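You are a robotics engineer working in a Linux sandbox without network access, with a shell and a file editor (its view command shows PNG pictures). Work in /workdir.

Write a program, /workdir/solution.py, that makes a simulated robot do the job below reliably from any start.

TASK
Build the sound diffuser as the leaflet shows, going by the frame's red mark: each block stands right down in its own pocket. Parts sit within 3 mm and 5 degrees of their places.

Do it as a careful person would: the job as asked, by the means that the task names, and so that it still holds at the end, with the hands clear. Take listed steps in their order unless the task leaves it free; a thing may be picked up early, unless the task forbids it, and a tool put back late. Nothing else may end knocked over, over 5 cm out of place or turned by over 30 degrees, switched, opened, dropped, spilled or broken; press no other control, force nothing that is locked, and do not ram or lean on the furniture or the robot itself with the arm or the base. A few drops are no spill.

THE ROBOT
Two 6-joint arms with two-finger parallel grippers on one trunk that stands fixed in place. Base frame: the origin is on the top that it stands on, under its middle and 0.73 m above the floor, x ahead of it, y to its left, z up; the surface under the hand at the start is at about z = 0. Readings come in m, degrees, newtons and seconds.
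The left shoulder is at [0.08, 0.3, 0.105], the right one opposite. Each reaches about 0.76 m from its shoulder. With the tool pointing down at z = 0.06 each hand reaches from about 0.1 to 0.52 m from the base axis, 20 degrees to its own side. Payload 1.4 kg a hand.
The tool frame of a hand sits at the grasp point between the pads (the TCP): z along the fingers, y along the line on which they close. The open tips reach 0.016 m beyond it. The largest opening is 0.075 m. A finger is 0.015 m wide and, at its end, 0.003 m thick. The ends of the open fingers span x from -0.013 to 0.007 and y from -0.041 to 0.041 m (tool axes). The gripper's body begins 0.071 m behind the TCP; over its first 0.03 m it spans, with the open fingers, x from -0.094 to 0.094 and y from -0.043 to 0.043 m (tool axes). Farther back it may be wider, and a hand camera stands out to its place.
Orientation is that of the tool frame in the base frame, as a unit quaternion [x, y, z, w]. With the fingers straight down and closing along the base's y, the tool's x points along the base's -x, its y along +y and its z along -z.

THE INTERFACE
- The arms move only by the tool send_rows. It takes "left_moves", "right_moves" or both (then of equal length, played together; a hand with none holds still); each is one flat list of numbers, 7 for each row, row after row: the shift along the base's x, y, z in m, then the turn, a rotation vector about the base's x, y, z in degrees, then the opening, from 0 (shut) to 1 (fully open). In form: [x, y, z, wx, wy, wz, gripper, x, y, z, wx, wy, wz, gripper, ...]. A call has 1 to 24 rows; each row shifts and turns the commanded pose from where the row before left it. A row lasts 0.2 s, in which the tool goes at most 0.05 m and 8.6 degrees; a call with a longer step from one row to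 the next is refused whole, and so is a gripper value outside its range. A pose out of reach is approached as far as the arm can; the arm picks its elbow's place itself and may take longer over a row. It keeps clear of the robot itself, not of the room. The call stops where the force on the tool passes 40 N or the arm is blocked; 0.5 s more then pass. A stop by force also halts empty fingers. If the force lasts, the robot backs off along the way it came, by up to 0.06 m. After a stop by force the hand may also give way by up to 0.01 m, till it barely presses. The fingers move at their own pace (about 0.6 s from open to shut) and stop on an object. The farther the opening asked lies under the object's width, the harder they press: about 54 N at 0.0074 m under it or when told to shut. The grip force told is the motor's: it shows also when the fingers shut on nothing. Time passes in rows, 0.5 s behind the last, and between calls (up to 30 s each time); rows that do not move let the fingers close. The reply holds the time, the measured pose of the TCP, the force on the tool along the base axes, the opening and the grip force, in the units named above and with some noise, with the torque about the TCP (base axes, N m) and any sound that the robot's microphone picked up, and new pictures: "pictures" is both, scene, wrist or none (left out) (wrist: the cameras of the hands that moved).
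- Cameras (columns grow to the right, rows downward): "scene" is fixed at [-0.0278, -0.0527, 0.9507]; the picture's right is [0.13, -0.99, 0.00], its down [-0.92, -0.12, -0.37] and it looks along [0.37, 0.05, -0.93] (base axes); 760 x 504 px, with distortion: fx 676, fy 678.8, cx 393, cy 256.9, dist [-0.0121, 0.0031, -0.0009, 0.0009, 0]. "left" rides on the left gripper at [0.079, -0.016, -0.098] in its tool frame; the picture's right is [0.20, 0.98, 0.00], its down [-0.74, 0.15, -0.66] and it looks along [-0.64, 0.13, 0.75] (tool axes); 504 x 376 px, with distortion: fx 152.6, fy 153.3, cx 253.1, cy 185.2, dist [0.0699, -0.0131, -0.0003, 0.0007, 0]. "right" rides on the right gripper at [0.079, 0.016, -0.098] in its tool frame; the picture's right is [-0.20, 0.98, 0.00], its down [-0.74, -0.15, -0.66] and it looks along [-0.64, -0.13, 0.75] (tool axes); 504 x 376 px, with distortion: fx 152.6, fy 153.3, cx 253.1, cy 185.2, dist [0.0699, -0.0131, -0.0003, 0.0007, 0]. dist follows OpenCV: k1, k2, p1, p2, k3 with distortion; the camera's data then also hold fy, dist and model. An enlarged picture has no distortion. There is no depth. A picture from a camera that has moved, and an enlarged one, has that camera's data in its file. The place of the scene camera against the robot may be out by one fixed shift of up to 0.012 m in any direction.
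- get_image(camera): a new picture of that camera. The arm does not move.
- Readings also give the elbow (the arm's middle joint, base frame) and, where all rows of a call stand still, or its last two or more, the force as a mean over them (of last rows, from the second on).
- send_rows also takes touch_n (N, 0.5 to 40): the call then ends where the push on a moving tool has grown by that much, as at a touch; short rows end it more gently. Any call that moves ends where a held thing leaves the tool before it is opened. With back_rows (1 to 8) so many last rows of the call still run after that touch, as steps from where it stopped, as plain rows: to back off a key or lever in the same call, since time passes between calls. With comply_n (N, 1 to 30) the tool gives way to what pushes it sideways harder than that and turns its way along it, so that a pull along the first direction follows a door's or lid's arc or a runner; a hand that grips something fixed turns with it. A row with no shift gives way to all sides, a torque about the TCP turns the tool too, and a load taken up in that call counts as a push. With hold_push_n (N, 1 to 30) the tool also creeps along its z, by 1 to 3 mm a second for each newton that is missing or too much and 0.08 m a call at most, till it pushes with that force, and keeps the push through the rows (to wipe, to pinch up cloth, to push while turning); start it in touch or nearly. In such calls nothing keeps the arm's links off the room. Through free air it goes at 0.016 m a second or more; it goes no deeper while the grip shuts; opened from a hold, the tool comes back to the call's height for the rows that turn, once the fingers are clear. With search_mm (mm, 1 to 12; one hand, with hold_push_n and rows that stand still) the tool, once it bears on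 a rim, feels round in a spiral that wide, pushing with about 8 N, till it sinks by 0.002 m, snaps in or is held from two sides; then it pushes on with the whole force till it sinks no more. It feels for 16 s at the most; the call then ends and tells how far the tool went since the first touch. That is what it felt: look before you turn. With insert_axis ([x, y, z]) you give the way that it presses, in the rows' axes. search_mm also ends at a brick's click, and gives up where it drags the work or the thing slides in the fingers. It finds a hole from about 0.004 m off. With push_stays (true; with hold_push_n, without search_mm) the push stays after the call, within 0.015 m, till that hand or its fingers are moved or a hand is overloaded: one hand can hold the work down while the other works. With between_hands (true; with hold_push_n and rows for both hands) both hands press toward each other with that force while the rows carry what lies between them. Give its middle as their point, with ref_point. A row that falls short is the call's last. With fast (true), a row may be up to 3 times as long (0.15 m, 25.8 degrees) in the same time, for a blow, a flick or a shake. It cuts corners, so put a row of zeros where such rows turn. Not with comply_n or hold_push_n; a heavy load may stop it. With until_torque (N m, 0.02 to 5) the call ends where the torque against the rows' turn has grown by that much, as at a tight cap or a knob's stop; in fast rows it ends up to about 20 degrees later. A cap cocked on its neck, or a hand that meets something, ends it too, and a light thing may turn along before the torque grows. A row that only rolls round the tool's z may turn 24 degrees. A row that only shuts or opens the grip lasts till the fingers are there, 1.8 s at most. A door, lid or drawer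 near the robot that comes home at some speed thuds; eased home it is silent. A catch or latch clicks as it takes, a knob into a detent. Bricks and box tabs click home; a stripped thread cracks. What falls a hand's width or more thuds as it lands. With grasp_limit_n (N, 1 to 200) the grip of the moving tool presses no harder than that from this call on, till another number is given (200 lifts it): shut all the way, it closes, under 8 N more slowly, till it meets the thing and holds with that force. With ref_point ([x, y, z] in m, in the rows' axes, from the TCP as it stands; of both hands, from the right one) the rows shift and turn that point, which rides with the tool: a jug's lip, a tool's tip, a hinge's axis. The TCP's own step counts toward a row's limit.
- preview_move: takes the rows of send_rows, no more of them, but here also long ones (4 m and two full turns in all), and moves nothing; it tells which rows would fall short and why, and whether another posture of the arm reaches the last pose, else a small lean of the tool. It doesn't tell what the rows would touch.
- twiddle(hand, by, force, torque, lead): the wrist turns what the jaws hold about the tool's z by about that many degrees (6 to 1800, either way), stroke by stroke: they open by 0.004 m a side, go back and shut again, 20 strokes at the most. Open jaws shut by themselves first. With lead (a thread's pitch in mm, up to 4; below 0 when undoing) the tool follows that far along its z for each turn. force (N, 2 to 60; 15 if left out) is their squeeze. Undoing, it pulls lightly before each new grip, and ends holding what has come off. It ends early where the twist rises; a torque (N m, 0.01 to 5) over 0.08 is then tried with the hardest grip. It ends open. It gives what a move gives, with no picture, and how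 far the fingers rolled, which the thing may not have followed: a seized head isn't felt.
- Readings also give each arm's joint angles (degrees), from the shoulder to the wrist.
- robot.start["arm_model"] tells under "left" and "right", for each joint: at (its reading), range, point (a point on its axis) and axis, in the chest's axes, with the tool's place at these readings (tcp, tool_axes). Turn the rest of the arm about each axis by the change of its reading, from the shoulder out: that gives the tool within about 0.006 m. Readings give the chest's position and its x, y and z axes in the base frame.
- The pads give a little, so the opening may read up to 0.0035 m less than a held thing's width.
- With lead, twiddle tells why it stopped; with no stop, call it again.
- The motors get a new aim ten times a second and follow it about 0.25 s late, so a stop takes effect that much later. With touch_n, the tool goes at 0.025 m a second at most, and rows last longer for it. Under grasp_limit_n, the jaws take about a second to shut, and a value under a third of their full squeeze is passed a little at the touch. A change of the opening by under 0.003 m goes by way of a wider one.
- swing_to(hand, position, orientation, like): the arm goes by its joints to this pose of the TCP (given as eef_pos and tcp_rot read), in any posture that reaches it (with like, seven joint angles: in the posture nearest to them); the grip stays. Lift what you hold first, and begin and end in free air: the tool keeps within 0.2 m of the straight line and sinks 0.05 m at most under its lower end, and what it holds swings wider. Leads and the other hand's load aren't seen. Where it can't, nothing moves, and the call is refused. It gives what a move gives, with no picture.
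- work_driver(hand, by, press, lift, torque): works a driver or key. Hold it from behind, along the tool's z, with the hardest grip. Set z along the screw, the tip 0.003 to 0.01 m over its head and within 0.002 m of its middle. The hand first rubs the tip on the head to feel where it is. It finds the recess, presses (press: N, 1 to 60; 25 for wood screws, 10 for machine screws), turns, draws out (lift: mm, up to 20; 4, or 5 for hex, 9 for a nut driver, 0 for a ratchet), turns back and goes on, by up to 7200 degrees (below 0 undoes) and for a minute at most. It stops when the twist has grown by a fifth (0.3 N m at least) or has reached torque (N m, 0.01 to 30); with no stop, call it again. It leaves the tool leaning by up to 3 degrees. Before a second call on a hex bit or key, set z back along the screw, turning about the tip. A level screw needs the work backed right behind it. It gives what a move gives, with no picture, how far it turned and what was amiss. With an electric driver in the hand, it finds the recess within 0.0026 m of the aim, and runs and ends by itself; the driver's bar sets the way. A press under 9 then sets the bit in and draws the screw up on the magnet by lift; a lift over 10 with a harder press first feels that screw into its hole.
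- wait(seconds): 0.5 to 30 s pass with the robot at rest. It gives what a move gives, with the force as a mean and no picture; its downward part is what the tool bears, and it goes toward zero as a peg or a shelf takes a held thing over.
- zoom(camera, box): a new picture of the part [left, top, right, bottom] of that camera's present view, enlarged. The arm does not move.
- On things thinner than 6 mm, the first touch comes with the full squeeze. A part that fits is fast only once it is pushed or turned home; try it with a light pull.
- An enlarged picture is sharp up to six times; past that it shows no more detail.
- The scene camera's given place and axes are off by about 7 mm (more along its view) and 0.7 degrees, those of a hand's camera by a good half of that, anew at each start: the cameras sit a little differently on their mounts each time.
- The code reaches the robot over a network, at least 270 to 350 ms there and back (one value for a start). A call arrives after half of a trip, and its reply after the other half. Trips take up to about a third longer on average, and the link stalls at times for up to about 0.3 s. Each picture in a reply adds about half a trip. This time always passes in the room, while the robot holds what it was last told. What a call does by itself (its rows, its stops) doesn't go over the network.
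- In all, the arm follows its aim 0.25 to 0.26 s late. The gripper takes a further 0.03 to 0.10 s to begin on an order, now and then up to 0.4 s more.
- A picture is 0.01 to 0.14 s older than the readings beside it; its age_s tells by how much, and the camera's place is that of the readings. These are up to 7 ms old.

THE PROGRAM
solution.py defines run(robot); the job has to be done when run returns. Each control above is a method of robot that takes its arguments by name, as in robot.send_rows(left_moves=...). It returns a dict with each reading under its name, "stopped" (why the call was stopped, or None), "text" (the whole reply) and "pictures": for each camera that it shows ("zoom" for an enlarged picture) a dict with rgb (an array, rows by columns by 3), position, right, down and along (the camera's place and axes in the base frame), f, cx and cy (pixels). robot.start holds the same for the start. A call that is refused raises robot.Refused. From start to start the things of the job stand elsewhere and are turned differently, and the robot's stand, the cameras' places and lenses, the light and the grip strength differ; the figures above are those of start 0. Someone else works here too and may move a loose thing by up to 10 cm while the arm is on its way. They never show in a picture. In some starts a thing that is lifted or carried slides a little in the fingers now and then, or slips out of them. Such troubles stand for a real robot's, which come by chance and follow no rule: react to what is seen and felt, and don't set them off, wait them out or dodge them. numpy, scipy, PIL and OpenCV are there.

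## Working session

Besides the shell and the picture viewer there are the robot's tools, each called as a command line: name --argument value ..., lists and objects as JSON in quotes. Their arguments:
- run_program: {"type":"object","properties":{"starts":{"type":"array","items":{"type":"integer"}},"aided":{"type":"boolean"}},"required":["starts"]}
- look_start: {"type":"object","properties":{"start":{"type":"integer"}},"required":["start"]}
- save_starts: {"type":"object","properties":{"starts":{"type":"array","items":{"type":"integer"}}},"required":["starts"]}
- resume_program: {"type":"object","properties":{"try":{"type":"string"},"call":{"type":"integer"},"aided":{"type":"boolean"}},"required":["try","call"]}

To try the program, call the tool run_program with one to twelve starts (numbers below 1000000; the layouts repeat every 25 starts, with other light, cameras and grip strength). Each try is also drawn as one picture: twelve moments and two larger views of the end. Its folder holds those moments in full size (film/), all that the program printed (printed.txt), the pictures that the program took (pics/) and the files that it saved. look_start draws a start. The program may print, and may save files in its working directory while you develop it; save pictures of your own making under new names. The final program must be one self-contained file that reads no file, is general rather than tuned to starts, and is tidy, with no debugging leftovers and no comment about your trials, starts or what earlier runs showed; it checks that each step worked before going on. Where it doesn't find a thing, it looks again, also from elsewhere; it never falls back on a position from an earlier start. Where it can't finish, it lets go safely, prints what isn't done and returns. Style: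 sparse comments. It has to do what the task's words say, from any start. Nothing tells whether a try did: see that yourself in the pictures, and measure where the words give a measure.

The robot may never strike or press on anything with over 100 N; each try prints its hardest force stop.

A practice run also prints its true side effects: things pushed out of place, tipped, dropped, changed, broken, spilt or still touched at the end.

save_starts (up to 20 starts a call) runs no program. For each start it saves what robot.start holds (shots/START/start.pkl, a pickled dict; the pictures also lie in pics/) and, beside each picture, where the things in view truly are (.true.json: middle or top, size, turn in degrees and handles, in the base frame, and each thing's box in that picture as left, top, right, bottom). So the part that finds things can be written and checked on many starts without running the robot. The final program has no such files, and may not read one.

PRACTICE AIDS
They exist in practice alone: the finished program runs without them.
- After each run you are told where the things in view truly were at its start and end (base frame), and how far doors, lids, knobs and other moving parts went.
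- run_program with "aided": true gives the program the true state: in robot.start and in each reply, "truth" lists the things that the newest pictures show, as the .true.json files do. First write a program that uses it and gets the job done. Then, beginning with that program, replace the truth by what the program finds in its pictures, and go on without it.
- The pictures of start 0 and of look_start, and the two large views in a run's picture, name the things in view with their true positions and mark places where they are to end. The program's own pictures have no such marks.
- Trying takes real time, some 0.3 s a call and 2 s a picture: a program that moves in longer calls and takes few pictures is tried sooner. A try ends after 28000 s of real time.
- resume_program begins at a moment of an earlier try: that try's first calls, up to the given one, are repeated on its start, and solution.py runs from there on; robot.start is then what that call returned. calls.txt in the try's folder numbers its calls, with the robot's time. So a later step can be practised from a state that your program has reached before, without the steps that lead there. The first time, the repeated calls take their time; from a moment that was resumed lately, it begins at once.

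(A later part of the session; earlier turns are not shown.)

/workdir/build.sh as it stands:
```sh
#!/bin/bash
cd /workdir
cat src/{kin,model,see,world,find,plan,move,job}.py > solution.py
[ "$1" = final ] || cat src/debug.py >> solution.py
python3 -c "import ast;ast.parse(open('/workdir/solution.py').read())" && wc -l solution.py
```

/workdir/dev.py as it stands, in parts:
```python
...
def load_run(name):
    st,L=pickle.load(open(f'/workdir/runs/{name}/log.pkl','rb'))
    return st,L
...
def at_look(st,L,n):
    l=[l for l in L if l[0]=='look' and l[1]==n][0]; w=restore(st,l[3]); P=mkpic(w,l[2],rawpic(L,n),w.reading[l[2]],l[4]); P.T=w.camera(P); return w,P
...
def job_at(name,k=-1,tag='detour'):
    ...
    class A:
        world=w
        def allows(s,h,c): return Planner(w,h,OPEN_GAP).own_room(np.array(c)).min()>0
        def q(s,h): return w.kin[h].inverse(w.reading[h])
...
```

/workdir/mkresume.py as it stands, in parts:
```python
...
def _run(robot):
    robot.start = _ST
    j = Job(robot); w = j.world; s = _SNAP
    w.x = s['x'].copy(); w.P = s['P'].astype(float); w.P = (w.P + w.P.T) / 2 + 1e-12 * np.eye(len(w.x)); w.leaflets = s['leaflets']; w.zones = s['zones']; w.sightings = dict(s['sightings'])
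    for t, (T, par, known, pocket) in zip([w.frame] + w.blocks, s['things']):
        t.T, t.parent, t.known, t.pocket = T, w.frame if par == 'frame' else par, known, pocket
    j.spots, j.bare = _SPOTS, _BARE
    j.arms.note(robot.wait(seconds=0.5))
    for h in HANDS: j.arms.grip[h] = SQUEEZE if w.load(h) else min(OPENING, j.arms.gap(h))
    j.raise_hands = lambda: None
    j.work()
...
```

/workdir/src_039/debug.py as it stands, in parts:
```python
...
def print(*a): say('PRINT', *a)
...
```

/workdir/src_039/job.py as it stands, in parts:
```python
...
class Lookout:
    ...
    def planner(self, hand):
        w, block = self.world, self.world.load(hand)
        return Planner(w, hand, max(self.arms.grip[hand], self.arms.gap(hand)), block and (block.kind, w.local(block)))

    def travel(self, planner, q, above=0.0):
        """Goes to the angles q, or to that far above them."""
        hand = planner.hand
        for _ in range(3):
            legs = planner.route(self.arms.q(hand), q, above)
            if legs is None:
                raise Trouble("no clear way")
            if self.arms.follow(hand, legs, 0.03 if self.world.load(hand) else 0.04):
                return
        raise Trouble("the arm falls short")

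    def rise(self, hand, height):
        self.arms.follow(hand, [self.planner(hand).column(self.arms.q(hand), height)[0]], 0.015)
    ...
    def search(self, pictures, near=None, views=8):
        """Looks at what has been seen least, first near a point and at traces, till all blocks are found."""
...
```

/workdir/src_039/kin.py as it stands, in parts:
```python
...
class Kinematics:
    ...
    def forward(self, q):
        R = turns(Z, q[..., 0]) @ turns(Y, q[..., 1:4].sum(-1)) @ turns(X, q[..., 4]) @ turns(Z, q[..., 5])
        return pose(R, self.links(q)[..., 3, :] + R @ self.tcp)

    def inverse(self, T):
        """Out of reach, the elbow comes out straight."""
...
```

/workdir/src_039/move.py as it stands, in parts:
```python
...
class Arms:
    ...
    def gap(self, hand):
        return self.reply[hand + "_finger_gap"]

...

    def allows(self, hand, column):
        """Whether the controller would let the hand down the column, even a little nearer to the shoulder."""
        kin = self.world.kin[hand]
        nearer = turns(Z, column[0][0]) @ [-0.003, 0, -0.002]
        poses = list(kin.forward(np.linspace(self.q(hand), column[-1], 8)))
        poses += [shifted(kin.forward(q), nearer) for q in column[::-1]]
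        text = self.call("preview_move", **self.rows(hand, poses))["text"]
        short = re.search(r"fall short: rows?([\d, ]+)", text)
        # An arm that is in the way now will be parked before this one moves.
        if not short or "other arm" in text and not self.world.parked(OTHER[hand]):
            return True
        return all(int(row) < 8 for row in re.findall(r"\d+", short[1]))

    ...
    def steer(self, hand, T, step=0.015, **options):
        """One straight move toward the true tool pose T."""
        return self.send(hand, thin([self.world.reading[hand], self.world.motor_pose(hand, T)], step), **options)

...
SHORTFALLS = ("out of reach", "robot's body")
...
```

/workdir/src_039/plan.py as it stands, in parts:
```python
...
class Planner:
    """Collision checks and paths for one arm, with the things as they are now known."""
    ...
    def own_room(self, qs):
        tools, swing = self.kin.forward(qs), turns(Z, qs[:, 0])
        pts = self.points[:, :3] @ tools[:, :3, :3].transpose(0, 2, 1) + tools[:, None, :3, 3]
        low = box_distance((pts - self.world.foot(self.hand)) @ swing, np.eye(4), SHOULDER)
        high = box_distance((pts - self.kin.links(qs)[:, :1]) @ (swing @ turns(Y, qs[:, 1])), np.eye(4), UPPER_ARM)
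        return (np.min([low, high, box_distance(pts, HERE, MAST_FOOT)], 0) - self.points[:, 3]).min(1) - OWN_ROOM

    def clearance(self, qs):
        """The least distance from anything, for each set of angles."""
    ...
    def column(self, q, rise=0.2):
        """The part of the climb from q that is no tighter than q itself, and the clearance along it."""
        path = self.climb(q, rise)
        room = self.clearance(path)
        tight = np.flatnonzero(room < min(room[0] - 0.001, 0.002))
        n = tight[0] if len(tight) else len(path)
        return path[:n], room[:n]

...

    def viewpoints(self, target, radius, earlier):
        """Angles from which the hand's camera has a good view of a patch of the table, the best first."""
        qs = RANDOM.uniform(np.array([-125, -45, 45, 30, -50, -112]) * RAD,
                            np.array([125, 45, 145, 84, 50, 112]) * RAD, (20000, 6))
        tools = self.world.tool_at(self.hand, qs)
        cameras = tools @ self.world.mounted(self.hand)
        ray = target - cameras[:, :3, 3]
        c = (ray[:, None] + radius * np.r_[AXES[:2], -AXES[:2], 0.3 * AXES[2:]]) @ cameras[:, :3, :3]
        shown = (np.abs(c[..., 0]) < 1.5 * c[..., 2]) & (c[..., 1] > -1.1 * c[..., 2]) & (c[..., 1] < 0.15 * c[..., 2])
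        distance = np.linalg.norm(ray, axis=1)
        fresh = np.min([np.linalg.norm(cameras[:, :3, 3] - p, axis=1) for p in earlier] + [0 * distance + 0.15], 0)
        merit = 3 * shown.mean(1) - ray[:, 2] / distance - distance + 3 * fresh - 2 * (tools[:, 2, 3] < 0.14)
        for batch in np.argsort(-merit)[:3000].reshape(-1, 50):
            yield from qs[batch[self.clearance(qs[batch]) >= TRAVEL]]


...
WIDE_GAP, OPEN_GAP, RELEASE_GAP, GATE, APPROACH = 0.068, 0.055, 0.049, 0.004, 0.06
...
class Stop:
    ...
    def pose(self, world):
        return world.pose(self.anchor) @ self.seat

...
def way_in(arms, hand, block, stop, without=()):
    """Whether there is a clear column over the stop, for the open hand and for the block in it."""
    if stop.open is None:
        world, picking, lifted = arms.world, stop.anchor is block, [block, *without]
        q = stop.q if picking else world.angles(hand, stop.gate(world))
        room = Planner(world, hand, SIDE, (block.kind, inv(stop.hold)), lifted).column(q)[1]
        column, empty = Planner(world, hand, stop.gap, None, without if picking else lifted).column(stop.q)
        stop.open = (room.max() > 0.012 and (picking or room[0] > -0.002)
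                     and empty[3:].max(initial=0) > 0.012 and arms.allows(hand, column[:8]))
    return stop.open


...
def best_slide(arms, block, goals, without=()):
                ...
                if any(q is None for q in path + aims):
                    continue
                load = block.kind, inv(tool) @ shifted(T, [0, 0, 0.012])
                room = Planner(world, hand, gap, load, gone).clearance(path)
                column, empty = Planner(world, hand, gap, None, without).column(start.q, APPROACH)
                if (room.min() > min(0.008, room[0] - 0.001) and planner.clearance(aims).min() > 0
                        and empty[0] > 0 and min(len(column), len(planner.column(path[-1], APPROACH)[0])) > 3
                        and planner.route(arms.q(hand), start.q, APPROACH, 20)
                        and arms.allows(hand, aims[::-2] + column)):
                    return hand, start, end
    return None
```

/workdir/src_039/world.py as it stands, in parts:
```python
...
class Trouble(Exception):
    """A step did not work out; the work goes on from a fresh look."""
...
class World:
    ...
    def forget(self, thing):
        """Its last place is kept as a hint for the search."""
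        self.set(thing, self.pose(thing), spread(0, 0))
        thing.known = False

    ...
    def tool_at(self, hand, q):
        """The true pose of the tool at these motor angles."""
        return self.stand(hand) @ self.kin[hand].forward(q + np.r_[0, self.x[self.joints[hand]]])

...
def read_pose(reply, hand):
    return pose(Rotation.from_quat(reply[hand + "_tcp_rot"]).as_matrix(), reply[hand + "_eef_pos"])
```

```bash
cd /workdir && python3 - <<'EOF'
import re
p='src/move.py'; s=open(p).read()
s=s.replace('''    def allows(self, hand, column):
        """Whether the controller would let the hand down the column, even a little nearer to the shoulder."""
        kin = self.world.kin[hand]
''','''    def allows(self, hand, column, gap):
        """Whether the controller would let the hand down the column, even a little nearer to the shoulder."""
        # A preview takes the fingers as they stand now, so it misses what a wider opening would meet.
        now, then = (Planner(self.world, hand, g).own_room(np.array(column)).min() for g in (self.gap(hand), gap))
        if then < min(now - 0.0005, 0.003):
            return False
        kin = self.world.kin[hand]
''')
open(p,'w').write(s)
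p='src/plan.py'; s=open(p).read()
s=s.replace("arms.allows(hand, column[:8]))","arms.allows(hand, column[:8], stop.gap))")
s=s.replace("arms.allows(hand, aims[::-2] + column)","arms.allows(hand, aims[::-2] + column, gap)")
s=s.replace('''    def viewpoints(self''','''    def sidesteps(self, q):
        """Angles a little higher than q, those with most room from things and from the robot itself first."""
        qs = np.clip(q + RANDOM.uniform(-2, 2, (400, 6)) * RAD, self.kin.LOW, self.kin.HIGH)
        qs = qs[self.kin.forward(qs)[:, Z, 3] > self.kin.forward(q)[Z, 3]]
        return qs[np.argsort(-self.clearance(qs) - np.minimum(self.own_room(qs), 0.015))]

    def viewpoints(self''')
open(p,'w').write(s)
p='src/job.py'; s=open(p).read()
s=s.replace('''                return
        raise Trouble("the arm falls short")
''','''                return
            for aside in planner.sidesteps(self.arms.q(hand))[:4]:
                if self.arms.steer(hand, self.world.tool_at(hand, aside), touch_n=12) not in SHORTFALLS:
                    break
        raise Trouble("the arm falls short")
''')
open(p,'w').write(s)
p='dev.py'; s=open(p).read()
s=s.replace("def allows(s,h,c): return Planner(w,h,OPEN_GAP)","def allows(s,h,c,g): return Planner(w,h,g)")
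open(p,'w').write(s)
EOF
cat > t102.py <<'EOF'
exec(open('dev.py').read())
st,L = load_run('039_start63019')
w,P=at_look(st,L,211)
w.reading['left']=read_pose([e for e in L if e[0]=='call' and e[1]==214][0][4],'left')
q=w.kin['left'].inverse(w.reading['left'])
for known in (1,0):
    if not known:
        for b in w.blocks:
            if np.linalg.norm(w.pose(b)[:2,3]-[.152,.305])<.02: w.forget(b)
    pl=Planner(w,'left',OPEN_GAP)
    print(pl.clearance([q]), pl.own_room(q[None]))
    t=time.time(); qs=pl.sidesteps(q)[:5]; print(time.time()-t)
    print(pl.clearance(qs),pl.own_room(qs)); print((pl.kin.forward(qs)-w.reading['left'])[:,:3,3]*1000)
EOF
python3 t102.py; grep -c "out of reach\|robot's body" runs/03[469]*/log.txt | grep -v ":0"
```

```text
[0.009] [-0.001]
0.06551790237426758
[0.017 0.017 0.017 0.015 0.016] [0.009 0.008 0.008 0.01  0.008]
[[10.464 -6.392  1.844]
 [ 8.962 -7.762  2.034]
 [11.075 -1.774  1.355]
 [11.464 -4.978  1.057]
 [10.575 -7.448  1.626]]
[0.009] [-0.001]
0.0560307502746582
[0.02  0.02  0.019 0.019 0.018] [0.01  0.01  0.009 0.009 0.008]
[[10.998 -6.655  0.018]
 [11.94  -3.46   0.649]
 [10.572 -6.132  1.93 ]
 [ 9.706 -7.067  0.517]
 [10.42  -3.418  1.996]]
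runs/034_start500042/log.txt:1
runs/034_start500067/log.txt:1
runs/039_start54000/log.txt:1
runs/039_start63019/log.txt:134
```

```bash
cd /workdir && python3 mkresume.py 039_start63019 211 9 && grep -n "out of reach\|robot's body" runs/034_start500042/log.txt runs/034_start500067/log.txt runs/039_start54000/log.txt | cut -c1-220
```

```text
2215 solution.py
runs/034_start500042/log.txt:421:  #242 t426 r 2 {'touch_n': 12} out of reach tcp [380.0, 1.0, 154.0] miss [2.4, 2.7, -2.9] F [3.2, 3.3, 0.7] gap 0.0412 foot [2.87, 3.56, 58.81] tilt [-2.8, -3.1] yaw 0.1
runs/034_start500067/log.txt:402:  #229 t413 r 2 {'touch_n': 12} out of reach tcp [380.0, 1.0, 153.0] miss [3.2, 3.2, -2.6] F [0.4, 0.3, -1.2] gap 0.0414 foot [3.89, 4.26, 59.05] tilt [-2.3, -2.6] yaw 0.2
runs/039_start54000/log.txt:341:  #200 t362 l 2  out of reach tcp [171.0, 294.0, 88.0] miss [0.6, -0.5, 6.1] F [-0.8, -0.7, 0.3] gap 0.055 
```

resume_program --try "039_start63019" --call 214

```text
start 63019: the program ran to its end; ended at 504 s after 85 calls; force stops 0; side effects: none; picture: runs/041_start63019/film.png
truly, at the start (base frame, m): diffuser frame middle [0.359, 0.042, 0.016], turned -85.0 degrees; short block middle [0.146, -0.175, 0.015], turned -73.0 degrees; short block middle [0.171, 0.132, 0.015], turned -130.0 degrees; short block middle [0.475, 0.286, 0.015], turned -94.0 degrees; short block middle [0.383, 0.193, 0.015], turned -95.0 degrees; medium block middle [0.381, -0.184, 0.028], turned -80.0 degrees; medium block middle [0.288, -0.148, 0.028], turned -106.0 degrees; medium block middle [0.152, 0.305, 0.028], turned 8.0 degrees; medium block middle [0.241, -0.25, 0.028], turned -94.0 degrees; long block middle [0.461, -0.144, 0.04], turned -106.0 degrees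; long block middle [0.311, 0.198, 0.04], turned -73.0 degrees; long block middle [0.282, 0.303, 0.04], turned -79.0 degrees; long block middle [0.313, -0.299, 0.04], turned -126.0 degrees; extra long block middle [0.472, -0.26, 0.053], turned -55.0 degrees; extra long block middle [0.093, -0.101, 0.053], turned -86.0 degrees; extra long block middle [0.458, 0.195, 0.053], turned -91.0 degrees
truly, at the end (base frame, m): diffuser frame middle [0.359, 0.042, 0.016], turned -85.0 degrees; short block middle [0.292, 0.012, 0.033], turned -85.0 degrees; short block middle [0.389, -0.026, 0.033], turned -175.0 degrees; short block middle [0.33, 0.11, 0.033], turned -85.0 degrees; short block middle [0.427, 0.072, 0.033], turned -85.0 degrees; medium block middle [0.435, -0.021, 0.046], turned -85.0 degrees; medium block middle [0.283, 0.105, 0.046], turned -85.0 degrees; medium block middle [0.381, 0.068, 0.046], turned 5.0 degrees; medium block middle [0.338, 0.017, 0.046], turned -85.0 degrees; long block middle [0.461, -0.144, 0.04], turned -106.0 degrees; long block middle [0.343, -0.03, 0.058], turned -85.0 degrees; long block middle [0.423, 0.119, 0.058], turned -85.0 degrees; long block middle [0.313, -0.299, 0.04], turned -126.0 degrees; extra long block middle [0.472, -0.26, 0.053], turned -55.0 degrees; extra long block middle [0.093, -0.101, 0.053], turned -86.0 degrees; extra long block middle [0.458, 0.195, 0.053], turned -91.0 degrees
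seated 10 calls 85 sim 504.0 real 168 cpu 11 troubles ['Blocks that are not in their pockets: long, long, extr']
```

```bash
cd /workdir && head -70 runs/041_start63019/log.txt | cut -c1-200; sed -n 330,365p runs/039_start54000/log.txt | cut -c1-200
```

```text
DETOUR [('b6', [153.0, 303.0, 28.0])]
   detour b6
PICK left b6 [153.0, 303.0, 28.0] lean -28 q [-38.0, -2.0, 137.0, 75.0, -8.0, 47.0] cost 1.3 cpu 1
SLIDE to [170.0, 258.0, 28.0]
  #4 t382 l 3   tcp [155.0, 290.0, 84.0] miss [0.0, 0.0, 0.0] F [-0.4, -0.2, -0.2] gap 0.0551 
  #5 t384 l 6   tcp [157.0, 294.0, 91.0] miss [0.2, 1.0, -0.7] F [1.1, -0.2, -0.1] gap 0.0551 
  #6 look l f 320 drift [1.1, -0.1, -0.0]
      see frame None [0.0, -0.0, -0.0] [-0.0, -0.0, -0.0]
  #7 t385 l 2   tcp [156.0, 292.0, 83.0] miss [-0.4, -0.8, 1.6] F [0.2, 0.3, 0.7] gap 0.0551 
  #8 look l f 671 drift [1.2, -0.0, -0.2]
      see frame None [-0.0, 0.0, 0.0] [0.0, -0.0, 0.0]
  #9 t388 l 3 {'touch_n': 12}  tcp [155.0, 293.0, 62.0] miss [-1.7, 0.1, 0.3] F [-1.4, 0.4, 0.2] gap 0.0551 
  #10 t389 l 2 {'touch_n': 12}  tcp [156.0, 292.0, 52.0] miss [-0.3, -0.4, 0.0] F [0.1, 0.0, 0.4] gap 0.0551 
  #11 t390 l 3   tcp [158.0, 297.0, 58.0] miss [1.9, 4.6, 5.9] F [1.0, -0.7, 3.8] gap 0.0427 
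  #12 t393 l 9   tcp [171.0, 255.0, 58.0] miss [-4.2, 2.3, -3.0] F [-3.1, 2.7, 1.3] gap 0.0425 
  #13 t394 l 3   tcp [173.0, 252.0, 55.0] miss [1.5, -3.0, -2.5] F [0.3, 0.2, -0.5] gap 0.0545 
  #14 t396 l 5   tcp [174.0, 250.0, 83.0] miss [1.0, -1.9, -2.3] F [0.6, -0.6, -0.4] gap 0.0545 
  #15 t397 l 3   tcp [173.0, 250.0, 93.0] miss [-0.3, -0.5, -0.0] F [0.2, -0.7, -0.8] gap 0.0545 
FORGET b6 [170.0, 260.0, 28.0]
SEARCH [0.17018804 0.26034055 0.02784009]
VIEW left [170.0, 258.0, 20.0]
  #16 t400 l 10   tcp [211.0, 251.0, 179.0] miss [-0.8, -0.9, 0.3] F [0.4, -0.1, -0.3] gap 0.0545 
  #17 look l f 295 drift [0.4, 0.3, 0.2]
      see frame True 0.63/0.76 0.65/0.76 [0.3, 0.4, 0.9] [-0.1, -0.1, 0.0]
VIEW left [170.0, 238.0, 20.0]
  #19 t408 l 28   tcp [177.0, 186.0, 162.0] miss [0.3, 0.1, 1.3] F [1.1, -0.1, 2.1] gap 0.0545 
  #20 look l f 295 drift [-0.7, -0.0, -0.2]
      see frame None [-0.0, -0.0, 0.0] [-0.0, 0.0, 0.0]
FOUND 16 faint [] leaflets [[461.0, 547.0], [515.0, 5.0]]
SLID True [164.0, 264.0, 28.0]
PICK left b6 [164.0, 264.0, 28.0] lean 10 q [-17.0, -40.0, 146.0, 64.0, -6.0, -29.0] cost 0.0 cpu 3
  #23 t411 l 6   tcp [160.0, 261.0, 112.0] miss [1.8, -1.6, 0.6] F [0.2, -0.2, -1.0] gap 0.0545 
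  #24 look l f 330 drift [-0.5, 0.0, -0.4]
      see frame None [0.0, -0.0, 0.0] [0.0, -0.0, -0.0]
  #25 t413 l 3   tcp [158.0, 264.0, 82.0] miss [-0.2, 0.8, 0.2] F [0.1, -0.2, 1.5] gap 0.0545 
  #26 look l f 670 drift [-0.3, -0.9, -0.3]
      see frame None [0.0, -0.0, 0.0] [-0.0, 0.0, -0.0]
  #27 t415 l 3 {'touch_n': 12}  tcp [159.0, 264.0, 62.0] miss [0.9, 1.2, 0.1] F [-0.1, -0.7, 0.6] gap 0.0545 
  #28 t417 l 2 {'touch_n': 12}  tcp [158.0, 263.0, 52.0] miss [-0.2, 0.2, -0.3] F [0.6, 1.4, 0.4] gap 0.0545 
  #29 t418 l 3   tcp [158.0, 263.0, 52.0] miss [-0.1, 0.1, 0.0] F [0.8, 0.0, -0.6] gap 0.0412 
PLACE (1, 1) q [-36.0, 27.0, 82.0, 62.0, -7.0, -40.0] cost 0
  #30 t423 l 19   tcp [375.0, 65.0, 135.0] miss [0.2, 1.1, -2.4] F [0.5, 0.2, -0.2] gap 0.0412 foot [-0.09, 0.95, 64.74] tilt [0.4, -0.1] yaw 0.3
  #31 look l f 350 drift [-0.3, -0.2, -0.5]
      see b6 True 0.76/0.91 [1.0, 0.1, -0.3] [0.3, 0.3, 0.0]
      see frame True 0.65/0.94 0.65/0.94 [-0.8, -1.1, 0.5] [-0.1, 0.2, -0.1]
    => foot [1.18, 2.13, 64.71] tilt [0.6, -0.5] yaw 0.2 held [-2.9, 0.0, 25.1]
  #32 t425 l 2 {'touch_n': 12}  tcp [375.0, 64.0, 132.0] miss [0.8, -0.2, 0.3] F [3.6, -2.3, 0.9] gap 0.0412 foot [0.58, -0.17, 62.27] tilt [0.2, -0.2] yaw 0.1
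  #33 t427 l 4 {'touch_n': 12}  tcp [373.0, 64.0, 101.0] miss [-1.1, 0.4, -0.8] F [1.4, -0.6, -0.3] gap 0.0412 foot [-1.17, 0.52, 31.17] tilt [0.1, -0.1] yaw -0.1
  #34 t428 l 2 {'touch_n': 12}  tcp [374.0, 64.0, 93.0] miss [0.2, -0.2, 1.3] F [0.1, -0.8, 0.9] gap 0.0412 foot [0.33, -0.39, 23.29] tilt [-0.1, 0.2] yaw -0.2
  #35 look l f 367 drift [-0.6, 0.0, 0.0]
      see b6 True 0.75/0.91 0.75/0.91 [0.0, -0.0, -0.0] [-0.0, 0.0, 0.0]
      see frame True 0.69/0.92 0.69/0.92 [-1.0, -0.8, 1.2] [-0.1, 0.2, 0.0]
    => foot [-0.12, -0.32, 22.71] tilt [-0.1, 0.0] yaw -0.1 held [-2.9, 0.0, 25.2]
  #36 t430 l 2 {'touch_n': 12}  tcp [375.0, 65.0, 89.0] miss [1.2, 0.7, -0.0] F [-1.1, 1.2, -1.2] gap 0.0412 foot [1.46, 0.51, 19.01] tilt [-0.2, 0.1] yaw 0.2
  #37 t431 l 2 {'touch_n': 12}  tcp [373.0, 63.0, 89.0] miss [-0.7, -0.4, -0.6] F [1.2, 0.1, 0.2] gap 0.0412 foot [-0.52, -0.29, 18.38] tilt [-0.2, -0.0] yaw 0.1
  #38 t433 l 3 {'touch_n': 8}  tcp [375.0, 64.0, 74.0] miss [0.8, -0.2, 4.9] F [-0.2, 0.4, 0.3] gap 0.0412 foot [1.28, -0.43, 3.9] tilt [-0.6, 0.1] yaw -0.1
  #39 look l f 376 drift [-0.3, 0.0, -0.3]
      see b6 True 0.67/0.93 0.70/0.93 [-0.0, 0.0, 0.0] [-0.0, 0.0, 0.0]
      see frame True 0.64/0.94 0.65/0.94 [-0.9, -1.2, 0.6] [-0.1, 0.1, -0.0]
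    => foot [1.19, 0.08, 3.93] tilt [-0.6, 0.2] yaw -0.2 held [-2.9, 0.0, 25.2]
  #40 t435 l 3   tcp [375.0, 64.0, 73.0] miss [0.2, 0.2, -1.5] F [-0.3, 0.6, -0.9] gap 0.0491 foot [1.14, 0.22, 2.39] tilt [-0.2, 0.3] yaw -0.2
  #41 t437 l 7   tcp [375.0, 64.0, 123.0] miss [-0.1, -0.8, 0.5] F [-0.2, 0.3, 0.0] gap 0.0491 
  #42 look l f 369 drift [-0.2, 0.4, -0.2]
      see frame True 0.64/0.93 0.65/0.93 [-0.4, -0.3, 0.3] [0.1, 0.1, -0.1]
SEATED b6 True [0.3, 0.2, -0.2] [0.0, 0.1]
PICK left b10 [312.0, 195.0, 40.0] lean 10 q [-24.0, -0.0, 115.0, 58.0, 7.0, 48.0] cost 0.0 cpu 5
  #45 t442 l 14   tcp [311.0, 199.0, 136.0] miss [0.7, -1.6, -0.7] F [0.3, 0.0, 0.5] gap 0.0553 
  #46 look l f 349 drift [0.5, 0.8, -0.0]
      see frame None [0.0, 0.0, 0.0] [-0.0, 0.0, 0.0]
  #47 t444 l 3   tcp [309.0, 200.0, 107.0] miss [-1.1, -0.3, -0.1] F [0.5, -0.9, 0.6] gap 0.0553 
      see frame True 0.57/0.93 0.57/0.93 [-0.6, 0.4, 1.2] [0.1, -0.1, 0.1]
SEATED b4 True [0.3, -0.5, -0.4] [0.0, -0.1]
DETOUR [('b5', [165.0, 287.0, 28.0])]
   detour b5
PICK left b5 [165.0, 287.0, 28.0] lean -19 q [18.0, -5.0, 136.0, 75.0, 0.0, -48.0] cost 0.6 cpu 40
SLIDE to [210.0, 267.0, 28.0]
  #196 t353 l 3   tcp [300.0, 358.0, 273.0] miss [0.1, -0.4, -0.2] F [0.5, -0.2, 0.1] gap 0.055 
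  #197 t357 r 17   tcp [296.0, -370.0, 282.0] miss [-2.1, -0.4, 1.6] F [0.4, 0.7, -1.3] gap 0.0491 
  #198 t361 l 15   tcp [171.0, 294.0, 92.0] miss [1.0, 0.1, -0.0] F [1.5, 1.0, 0.3] gap 0.055 
  #199 look l f 279 drift [0.9, -0.5, 0.1]
      see frame None [0.0, -0.0, 0.0] [-0.0, -0.0, 0.0]
  #200 t362 l 2  out of reach tcp [171.0, 294.0, 88.0] miss [0.6, -0.5, 6.1] F [-0.8, -0.7, 0.3] gap 0.055 
  #201 look l f 630 drift [0.6, -0.5, 0.4]
      see frame None [0.0, -0.0, 0.0] [-0.0, 0.0, 0.0]
  #202 t365 l 3 {'touch_n': 12}  tcp [170.0, 295.0, 62.0] miss [-0.2, 0.6, 0.0] F [-0.3, 0.1, 0.0] gap 0.055 
  #203 t366 l 2 {'touch_n': 12}  tcp [171.0, 295.0, 52.0] miss [0.5, 0.2, 0.2] F [-0.5, 0.0, 0.6] gap 0.055 
  #204 t368 l 3   tcp [173.0, 292.0, 57.0] miss [2.3, -3.3, 5.5] F [1.6, -0.4, 5.9] gap 0.0428 
  #205 t370 l 10   tcp [205.0, 274.0, 59.0] miss [-13.9, 3.0, -0.9] F [-1.5, 0.8, 1.7] gap 0.0422 
  #206 t372 l 3   tcp [211.0, 275.0, 55.0] miss [6.2, 0.9, -3.9] F [-1.2, 0.3, -0.2] gap 0.0552 
  #207 t373 l 5   tcp [214.0, 275.0, 82.0] miss [3.4, 0.3, -2.8] F [-0.4, -0.4, -1.2] gap 0.0552 
  #208 t375 l 5   tcp [215.0, 275.0, 112.0] miss [1.0, 0.4, -0.1] F [0.6, 0.0, -0.2] gap 0.0552 
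FORGET b5 [208.0, 267.0, 28.0]
SEARCH [0.20800535 0.26742899 0.0276735 ]
VIEW left [210.0, 267.0, 20.0]
  #210 t385 l 41   tcp [205.0, 213.0, 189.0] miss [-0.6, -0.5, 0.7] F [0.3, -0.2, 0.7] gap 0.0552 
  #211 look l f 355 drift [0.1, -0.2, 0.1]
      see frame True 0.63/0.93 0.62/0.93 [0.4, 2.2, -2.2] [0.3, -0.0, 0.1]
VIEW left [190.0, 267.0, 20.0]
  #213 t392 l 27   tcp [194.0, 222.0, 159.0] miss [-0.0, 1.0, -1.0] F [-1.0, -0.5, -1.4] gap 0.0552 
  #214 look l f 335 drift [-0.4, 0.1, -0.1]
      see frame True 0.82/0.99 [1.1, 0.7, -1.9] [0.2, -0.1, 0.1]
FOUND 16 faint [] leaflets [[468.0, 544.0], [528.0, 46.0]]
SLID True [198.0, 267.0, 27.0]
PICK left b5 [198.0, 267.0, 27.0] lean 10 q [-12.0, -31.0, 143.0, 65.0, -10.0, -67.0] cost 0.0 cpu 41
  #217 t396 l 9   tcp [195.0, 260.0, 113.0] miss [0.1, -2.3, 0.8] F [0.5, -1.1, -0.3] gap 0.0552 
  #218 look l f 331 drift [-0.3, -1.1, 0.3]
```

```bash
cd /workdir && python3 mkresume.py 039_start63019 211 7 && sed -i 's/^    j.raise_hands = lambda: None/    j.raise_hands = lambda: None; w.forget(w.blocks[6]); j.rise("left", 0.06); j.attempt(j.park, "left")/' solution.py && tail -3 solution.py
```

```text
2215 solution.py
    for h in HANDS: j.arms.grip[h] = SQUEEZE if w.load(h) else min(OPENING, j.arms.gap(h))
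    j.raise_hands = lambda: None; w.forget(w.blocks[6]); j.rise("left", 0.06); j.attempt(j.park, "left")
    j.work()
```

resume_program --try "039_start63019" --call 214

```text
start 63019: the program ran to its end; ended at 435 s after 29 calls; force stops 0; side effects: none; picture: runs/042_start63019/film.png
truly, at the start (base frame, m): diffuser frame middle [0.359, 0.042, 0.016], turned -85.0 degrees; short block middle [0.146, -0.175, 0.015], turned -73.0 degrees; short block middle [0.171, 0.132, 0.015], turned -130.0 degrees; short block middle [0.475, 0.286, 0.015], turned -94.0 degrees; short block middle [0.383, 0.193, 0.015], turned -95.0 degrees; medium block middle [0.381, -0.184, 0.028], turned -80.0 degrees; medium block middle [0.288, -0.148, 0.028], turned -106.0 degrees; medium block middle [0.152, 0.305, 0.028], turned 8.0 degrees; medium block middle [0.241, -0.25, 0.028], turned -94.0 degrees; long block middle [0.461, -0.144, 0.04], turned -106.0 degrees; long block middle [0.311, 0.198, 0.04], turned -73.0 degrees; long block middle [0.282, 0.303, 0.04], turned -79.0 degrees; long block middle [0.313, -0.299, 0.04], turned -126.0 degrees; extra long block middle [0.472, -0.26, 0.053], turned -55.0 degrees; extra long block middle [0.093, -0.101, 0.053], turned -86.0 degrees; extra long block middle [0.458, 0.195, 0.053], turned -91.0 degrees
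truly, at the end (base frame, m): diffuser frame middle [0.359, 0.042, 0.016], turned -85.0 degrees; short block middle [0.292, 0.012, 0.033], turned -85.0 degrees; short block middle [0.389, -0.026, 0.033], turned -175.0 degrees; short block middle [0.33, 0.11, 0.033], turned -85.0 degrees; short block middle [0.427, 0.072, 0.033], turned -85.0 degrees; medium block middle [0.435, -0.021, 0.046], turned -85.0 degrees; medium block middle [0.283, 0.105, 0.046], turned -85.0 degrees; medium block middle [0.161, 0.266, 0.028], turned 10.0 degrees; medium block middle [0.338, 0.017, 0.046], turned -85.0 degrees; long block middle [0.461, -0.144, 0.04], turned -106.0 degrees; long block middle [0.311, 0.198, 0.04], turned -73.0 degrees; long block middle [0.282, 0.303, 0.04], turned -79.0 degrees; long block middle [0.313, -0.299, 0.04], turned -126.0 degrees; extra long block middle [0.472, -0.26, 0.053], turned -55.0 degrees; extra long block middle [0.093, -0.101, 0.053], turned -86.0 degrees; extra long block middle [0.458, 0.195, 0.053], turned -91.0 degrees
seated 7 calls 29 sim 434.7 real 65 cpu 3 troubles ['Blocks that are not in their pockets: medium, long, lo']
```

```bash
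cd /workdir && head -30 runs/042_start63019/log.txt | cut -c1-200
```

```text
FORGET b6 [153.0, 303.0, 28.0]
  #2 t380 l 3  out of reach tcp [155.0, 290.0, 84.0] miss [-0.1, -0.1, -10.2] F [-0.3, -0.2, -0.1] gap 0.0551 
  #3 t381 l 21  out of reach tcp [155.0, 290.0, 84.0] miss [-139.7, -71.9, -187.4] F [0.3, 0.4, 1.1] gap 0.0551 
  #4 t383 l 2 {'touch_n': 12}  tcp [165.0, 286.0, 85.0] miss [-0.9, 0.3, -0.1] F [-1.6, 1.9, -0.1] gap 0.0551 
  #5 t388 l 21   tcp [296.0, 358.0, 269.0] miss [0.3, -1.2, -2.2] F [0.5, -0.6, -1.0] gap 0.0551 
SEARCH [0.15288303 0.3025924  0.02772822]
VIEW left [150.0, 298.0, 20.0]
  #6 t391 l 14   tcp [268.0, 304.0, 276.0] miss [1.1, 1.9, 2.1] F [0.8, -0.8, 0.3] gap 0.0551 
  #7 look l f 330 drift [0.0, -0.7, -0.7]
      see frame None [-0.0, -0.0, 0.0] [-0.0, -0.0, 0.0]
VIEW left [150.0, 298.0, 20.0]
  #9 t399 l 27   tcp [228.0, 398.0, 241.0] miss [-0.1, -0.3, 1.4] F [-0.2, 1.0, 0.1] gap 0.0551 
  #10 look l f 378 drift [-0.1, 0.4, -0.2]
      see frame None [-0.0, -0.0, 0.0] [0.0, 0.0, -0.0]
FOUND 16 faint [] leaflets [[461.0, 547.0], [515.0, 5.0]]
DETOUR [('b6', [153.0, 303.0, 28.0])]
   detour b6
PICK left b6 [153.0, 303.0, 28.0] lean -28 q [-37.0, -2.0, 137.0, 75.0, -8.0, 47.0] cost 1.2 cpu 2
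SLIDE to [170.0, 258.0, 28.0]
  #13 t402 l 3   tcp [228.0, 398.0, 240.0] miss [0.1, -0.4, 0.2] F [0.6, -0.5, 1.0] gap 0.0551 
  #14 t405 l 9   tcp [159.0, 292.0, 91.0] miss [2.3, -0.4, -0.5] F [-0.3, -0.1, -0.2] gap 0.0551 
  #15 look l f 319 drift [1.3, -0.2, -0.0]
      see frame None [0.0, -0.0, 0.0] [-0.0, 0.0, 0.0]
  #16 t406 l 2   tcp [154.0, 294.0, 82.0] miss [-2.7, 1.1, 0.6] F [1.0, 0.8, 0.6] gap 0.0551 
  #17 look l f 677 drift [1.1, 0.0, -0.1]
      see frame None [0.0, -0.0, 0.0] [0.0, 0.0, -0.0]
  #18 t409 l 3 {'touch_n': 12}  tcp [155.0, 293.0, 62.0] miss [-2.0, 0.5, -0.2] F [1.1, 0.3, 1.2] gap 0.0551 
  #19 t410 l 2 {'touch_n': 12}  tcp [157.0, 292.0, 52.0] miss [0.3, -0.2, 0.3] F [0.7, -2.0, 0.9] gap 0.0551 
  #20 t411 l 3   tcp [158.0, 295.0, 59.0] miss [1.5, 3.0, 6.5] F [2.1, -1.3, 3.7] gap 0.0425 
  #21 t414 l 9   tcp [171.0, 253.0, 59.0] miss [-4.7, 1.6, -3.1] F [-0.5, 1.8, 0.9] gap 0.0425 
```

```bash
cd /workdir && cp -r src src_043 && ./build.sh final && awk 'length>120' solution.py | wc -l && python3 - <<'EOF'
import ast,re,collections
s=open('solution.py').read(); t=ast.parse(s)
names=collections.Counter(re.findall(r'[A-Za-z_][A-Za-z_0-9]*',s))
defs=set()
for n in ast.walk(t):
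    if isinstance(n,(ast.FunctionDef,ast.ClassDef)): defs.add(n.name)
    if isinstance(n,ast.Name) and isinstance(n.ctx,ast.Store): defs.add(n.id)
    if isinstance(n,ast.Attribute) and isinstance(n.ctx,ast.Store): defs.add(n.attr)
    if isinstance(n,ast.alias): defs.add(n.asname or n.name)
print('used once:',[d for d in defs if names[d]<2])
print([l for l in s.split('\n') if re.search(r'open\(|pickle|truth|print\(',l)])
EOF
grep -n "#" solution.py | cut -c1-150
```

```text
2112 solution.py
0
used once: ['run']
['            print(f"{NAMES[block.kind]} block: it has slid in the fingers")', '            print(f"{NAMES[block.kind]} block: {trouble}")', '                print(f"{NAMES[stuck[0].kind]} block: no way to move it is found")', '            print(trouble)', '            print("Blocks that are not in their pockets:", ", ".join(missing))', '            print("All sixteen blocks stand in their pockets.")']
22:# ---------------------------------------------------------------- poses
93:# ---------------------------------------------------------------- arm kinematics
151:# ---------------------------------------------------------------- the parts
157:# The leaflet's view from above: the far row first, left to right, the red mark nearest.
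225:# A leaflet and its stand: x out of its back, z up its face from the middle of its lower edge.
245:# ---------------------------------------------------------------- the hand's shape, in tool axes
248:# A finger's cross-sections in mm: z, the edge that faces away from the camera, the thickness.
303:# ---------------------------------------------------------------- pictures
306:# Log colours as brightness, red against green and green against blue; and weighted for finding edges.
309:# Each material's tones against the table's, lit and shaded, with their spread.
319:# The table's tint against that of white and grey things.
410:        # Where red or green is clipped, a bright material's tones may be this much higher than they look.
513:                # From so near, many poses fit roughly: several are followed up.
544:        # A rounded edge shows where the line of sight grazes it; a crease shows at its middle.
582:        # The edge lies where the light, not its logarithm, changes fastest.
603:# ---------------------------------------------------------------- what is known
850:# ---------------------------------------------------------------- finding things
991:# ---------------------------------------------------------------- planning
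997:# The controller keeps about OWN_ROOM round these cores of the mast's foot, the arm's base and the upper arm.
1147:# ---------------------------------------------------------------- choosing a move
1150:# A hook's tip starts this high and this far behind the block, and bears down by SINK as it draws.
1351:# ---------------------------------------------------------------- the robot
1395:        # A preview takes the fingers as they stand now, so it misses what a wider opening would meet.
1405:        # An arm that is in the way now will be parked before this one moves.
1482:# ---------------------------------------------------------------- keeping track of things
1488:# How far a thing may have shifted unnoticed: on the table, in the fingers, in its pocket.
1715:                # A block that is still being looked for may hide it.
1727:# ---------------------------------------------------------------- the job
1730:# Heights of a block's foot over the pocket's floor: just above the rim, and deep enough to let go.
1732:# Tilts at which a block is put on the table; a short one that is let go on its edge settles upright.
1961:            # It stands on the rim: the next try allows for the way the arm drifts on its way down.
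```

```bash
cd /workdir && ls runs | sed 's/.*start//' | sort -n | uniq | awk '$1>=60000' | tr '\n' ' '; ls; cat tro.sh
```

```text
60012 61014 62016 63019 64021 65022 500011 500016 500042 500047 500049 500065 500067 500068 500076 500093 500098 NOTES.md
a.txt
b.txt
build.sh
dev.py
dry.py
fake.py
m.png
mkresume.py
o1.txt
o2.txt
pics
replay.py
runs
self.pkl
shots
solution.py
solution_012.py
src
src_012
src_014
src_021
src_022
src_024
src_026
src_034
src_036
src_039
src_043
start0
t1.py
t10.py
t100.py
t101.py
t102.py
t103.py
t104.py
t105.py
t106.py
t107.py
t108.py
t109.py
t11.py
t110.py
t111.py
t112.py
t113.py
t114.py
t115.py
t116.py
t117.py
t12.py
t13.py
t14.py
t15.py
t16.py
t17.py
t18.py
t19.py
t2.py
t20.py
t21.py
t22.py
t23.py
t24.py
t3.py
t30.py
t31.py
t32.py
t33.py
t34.py
t4.py
t40.py
t41.py
t42.py
t43.py
t44.py
t45.py
t46.py
t47.py
t48.py
t49.py
t5.py
t50.py
t51.py
t52.py
t53.py
t54.py
t55.py
t56.py
t57.py
t58.py
t59.py
t6.py
t60.py
t61.py
t62.py
t63.py
t64.py
t65.py
t66.py
t67.py
t68.py
t69.py
t7.py
t70.py
t71.py
t72.py
t73.py
t74.py
t75.py
t76.py
t77.py
t78.py
t79.py
t8.py
t80.py
t81.py
t82.py
t83.py
t84.py
t85.py
t86.py
t87.py
t88.py
t9.py
t90.py
t91.py
t92.py
t93.py
t94.py
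t95.py
t96.py
t97.py
t98.py
t99.py
tmp
tools.py
tro.sh
#!/bin/bash
for d in runs/$1_start*; do echo "== $d: $(grep -c '^PICK' $d/log.txt) picks, $(grep -c "'touch_n': 8" $d/log.txt) descents; $(grep '^PRINT' $d/log.txt | cut -c7-90 | sed 's/row [0-9]* ([a-z]* hand)//; s/the block //' | sort | uniq -c | sort -rn | awk '{$1=$1};1' | tr '\n' ';')"; done
```

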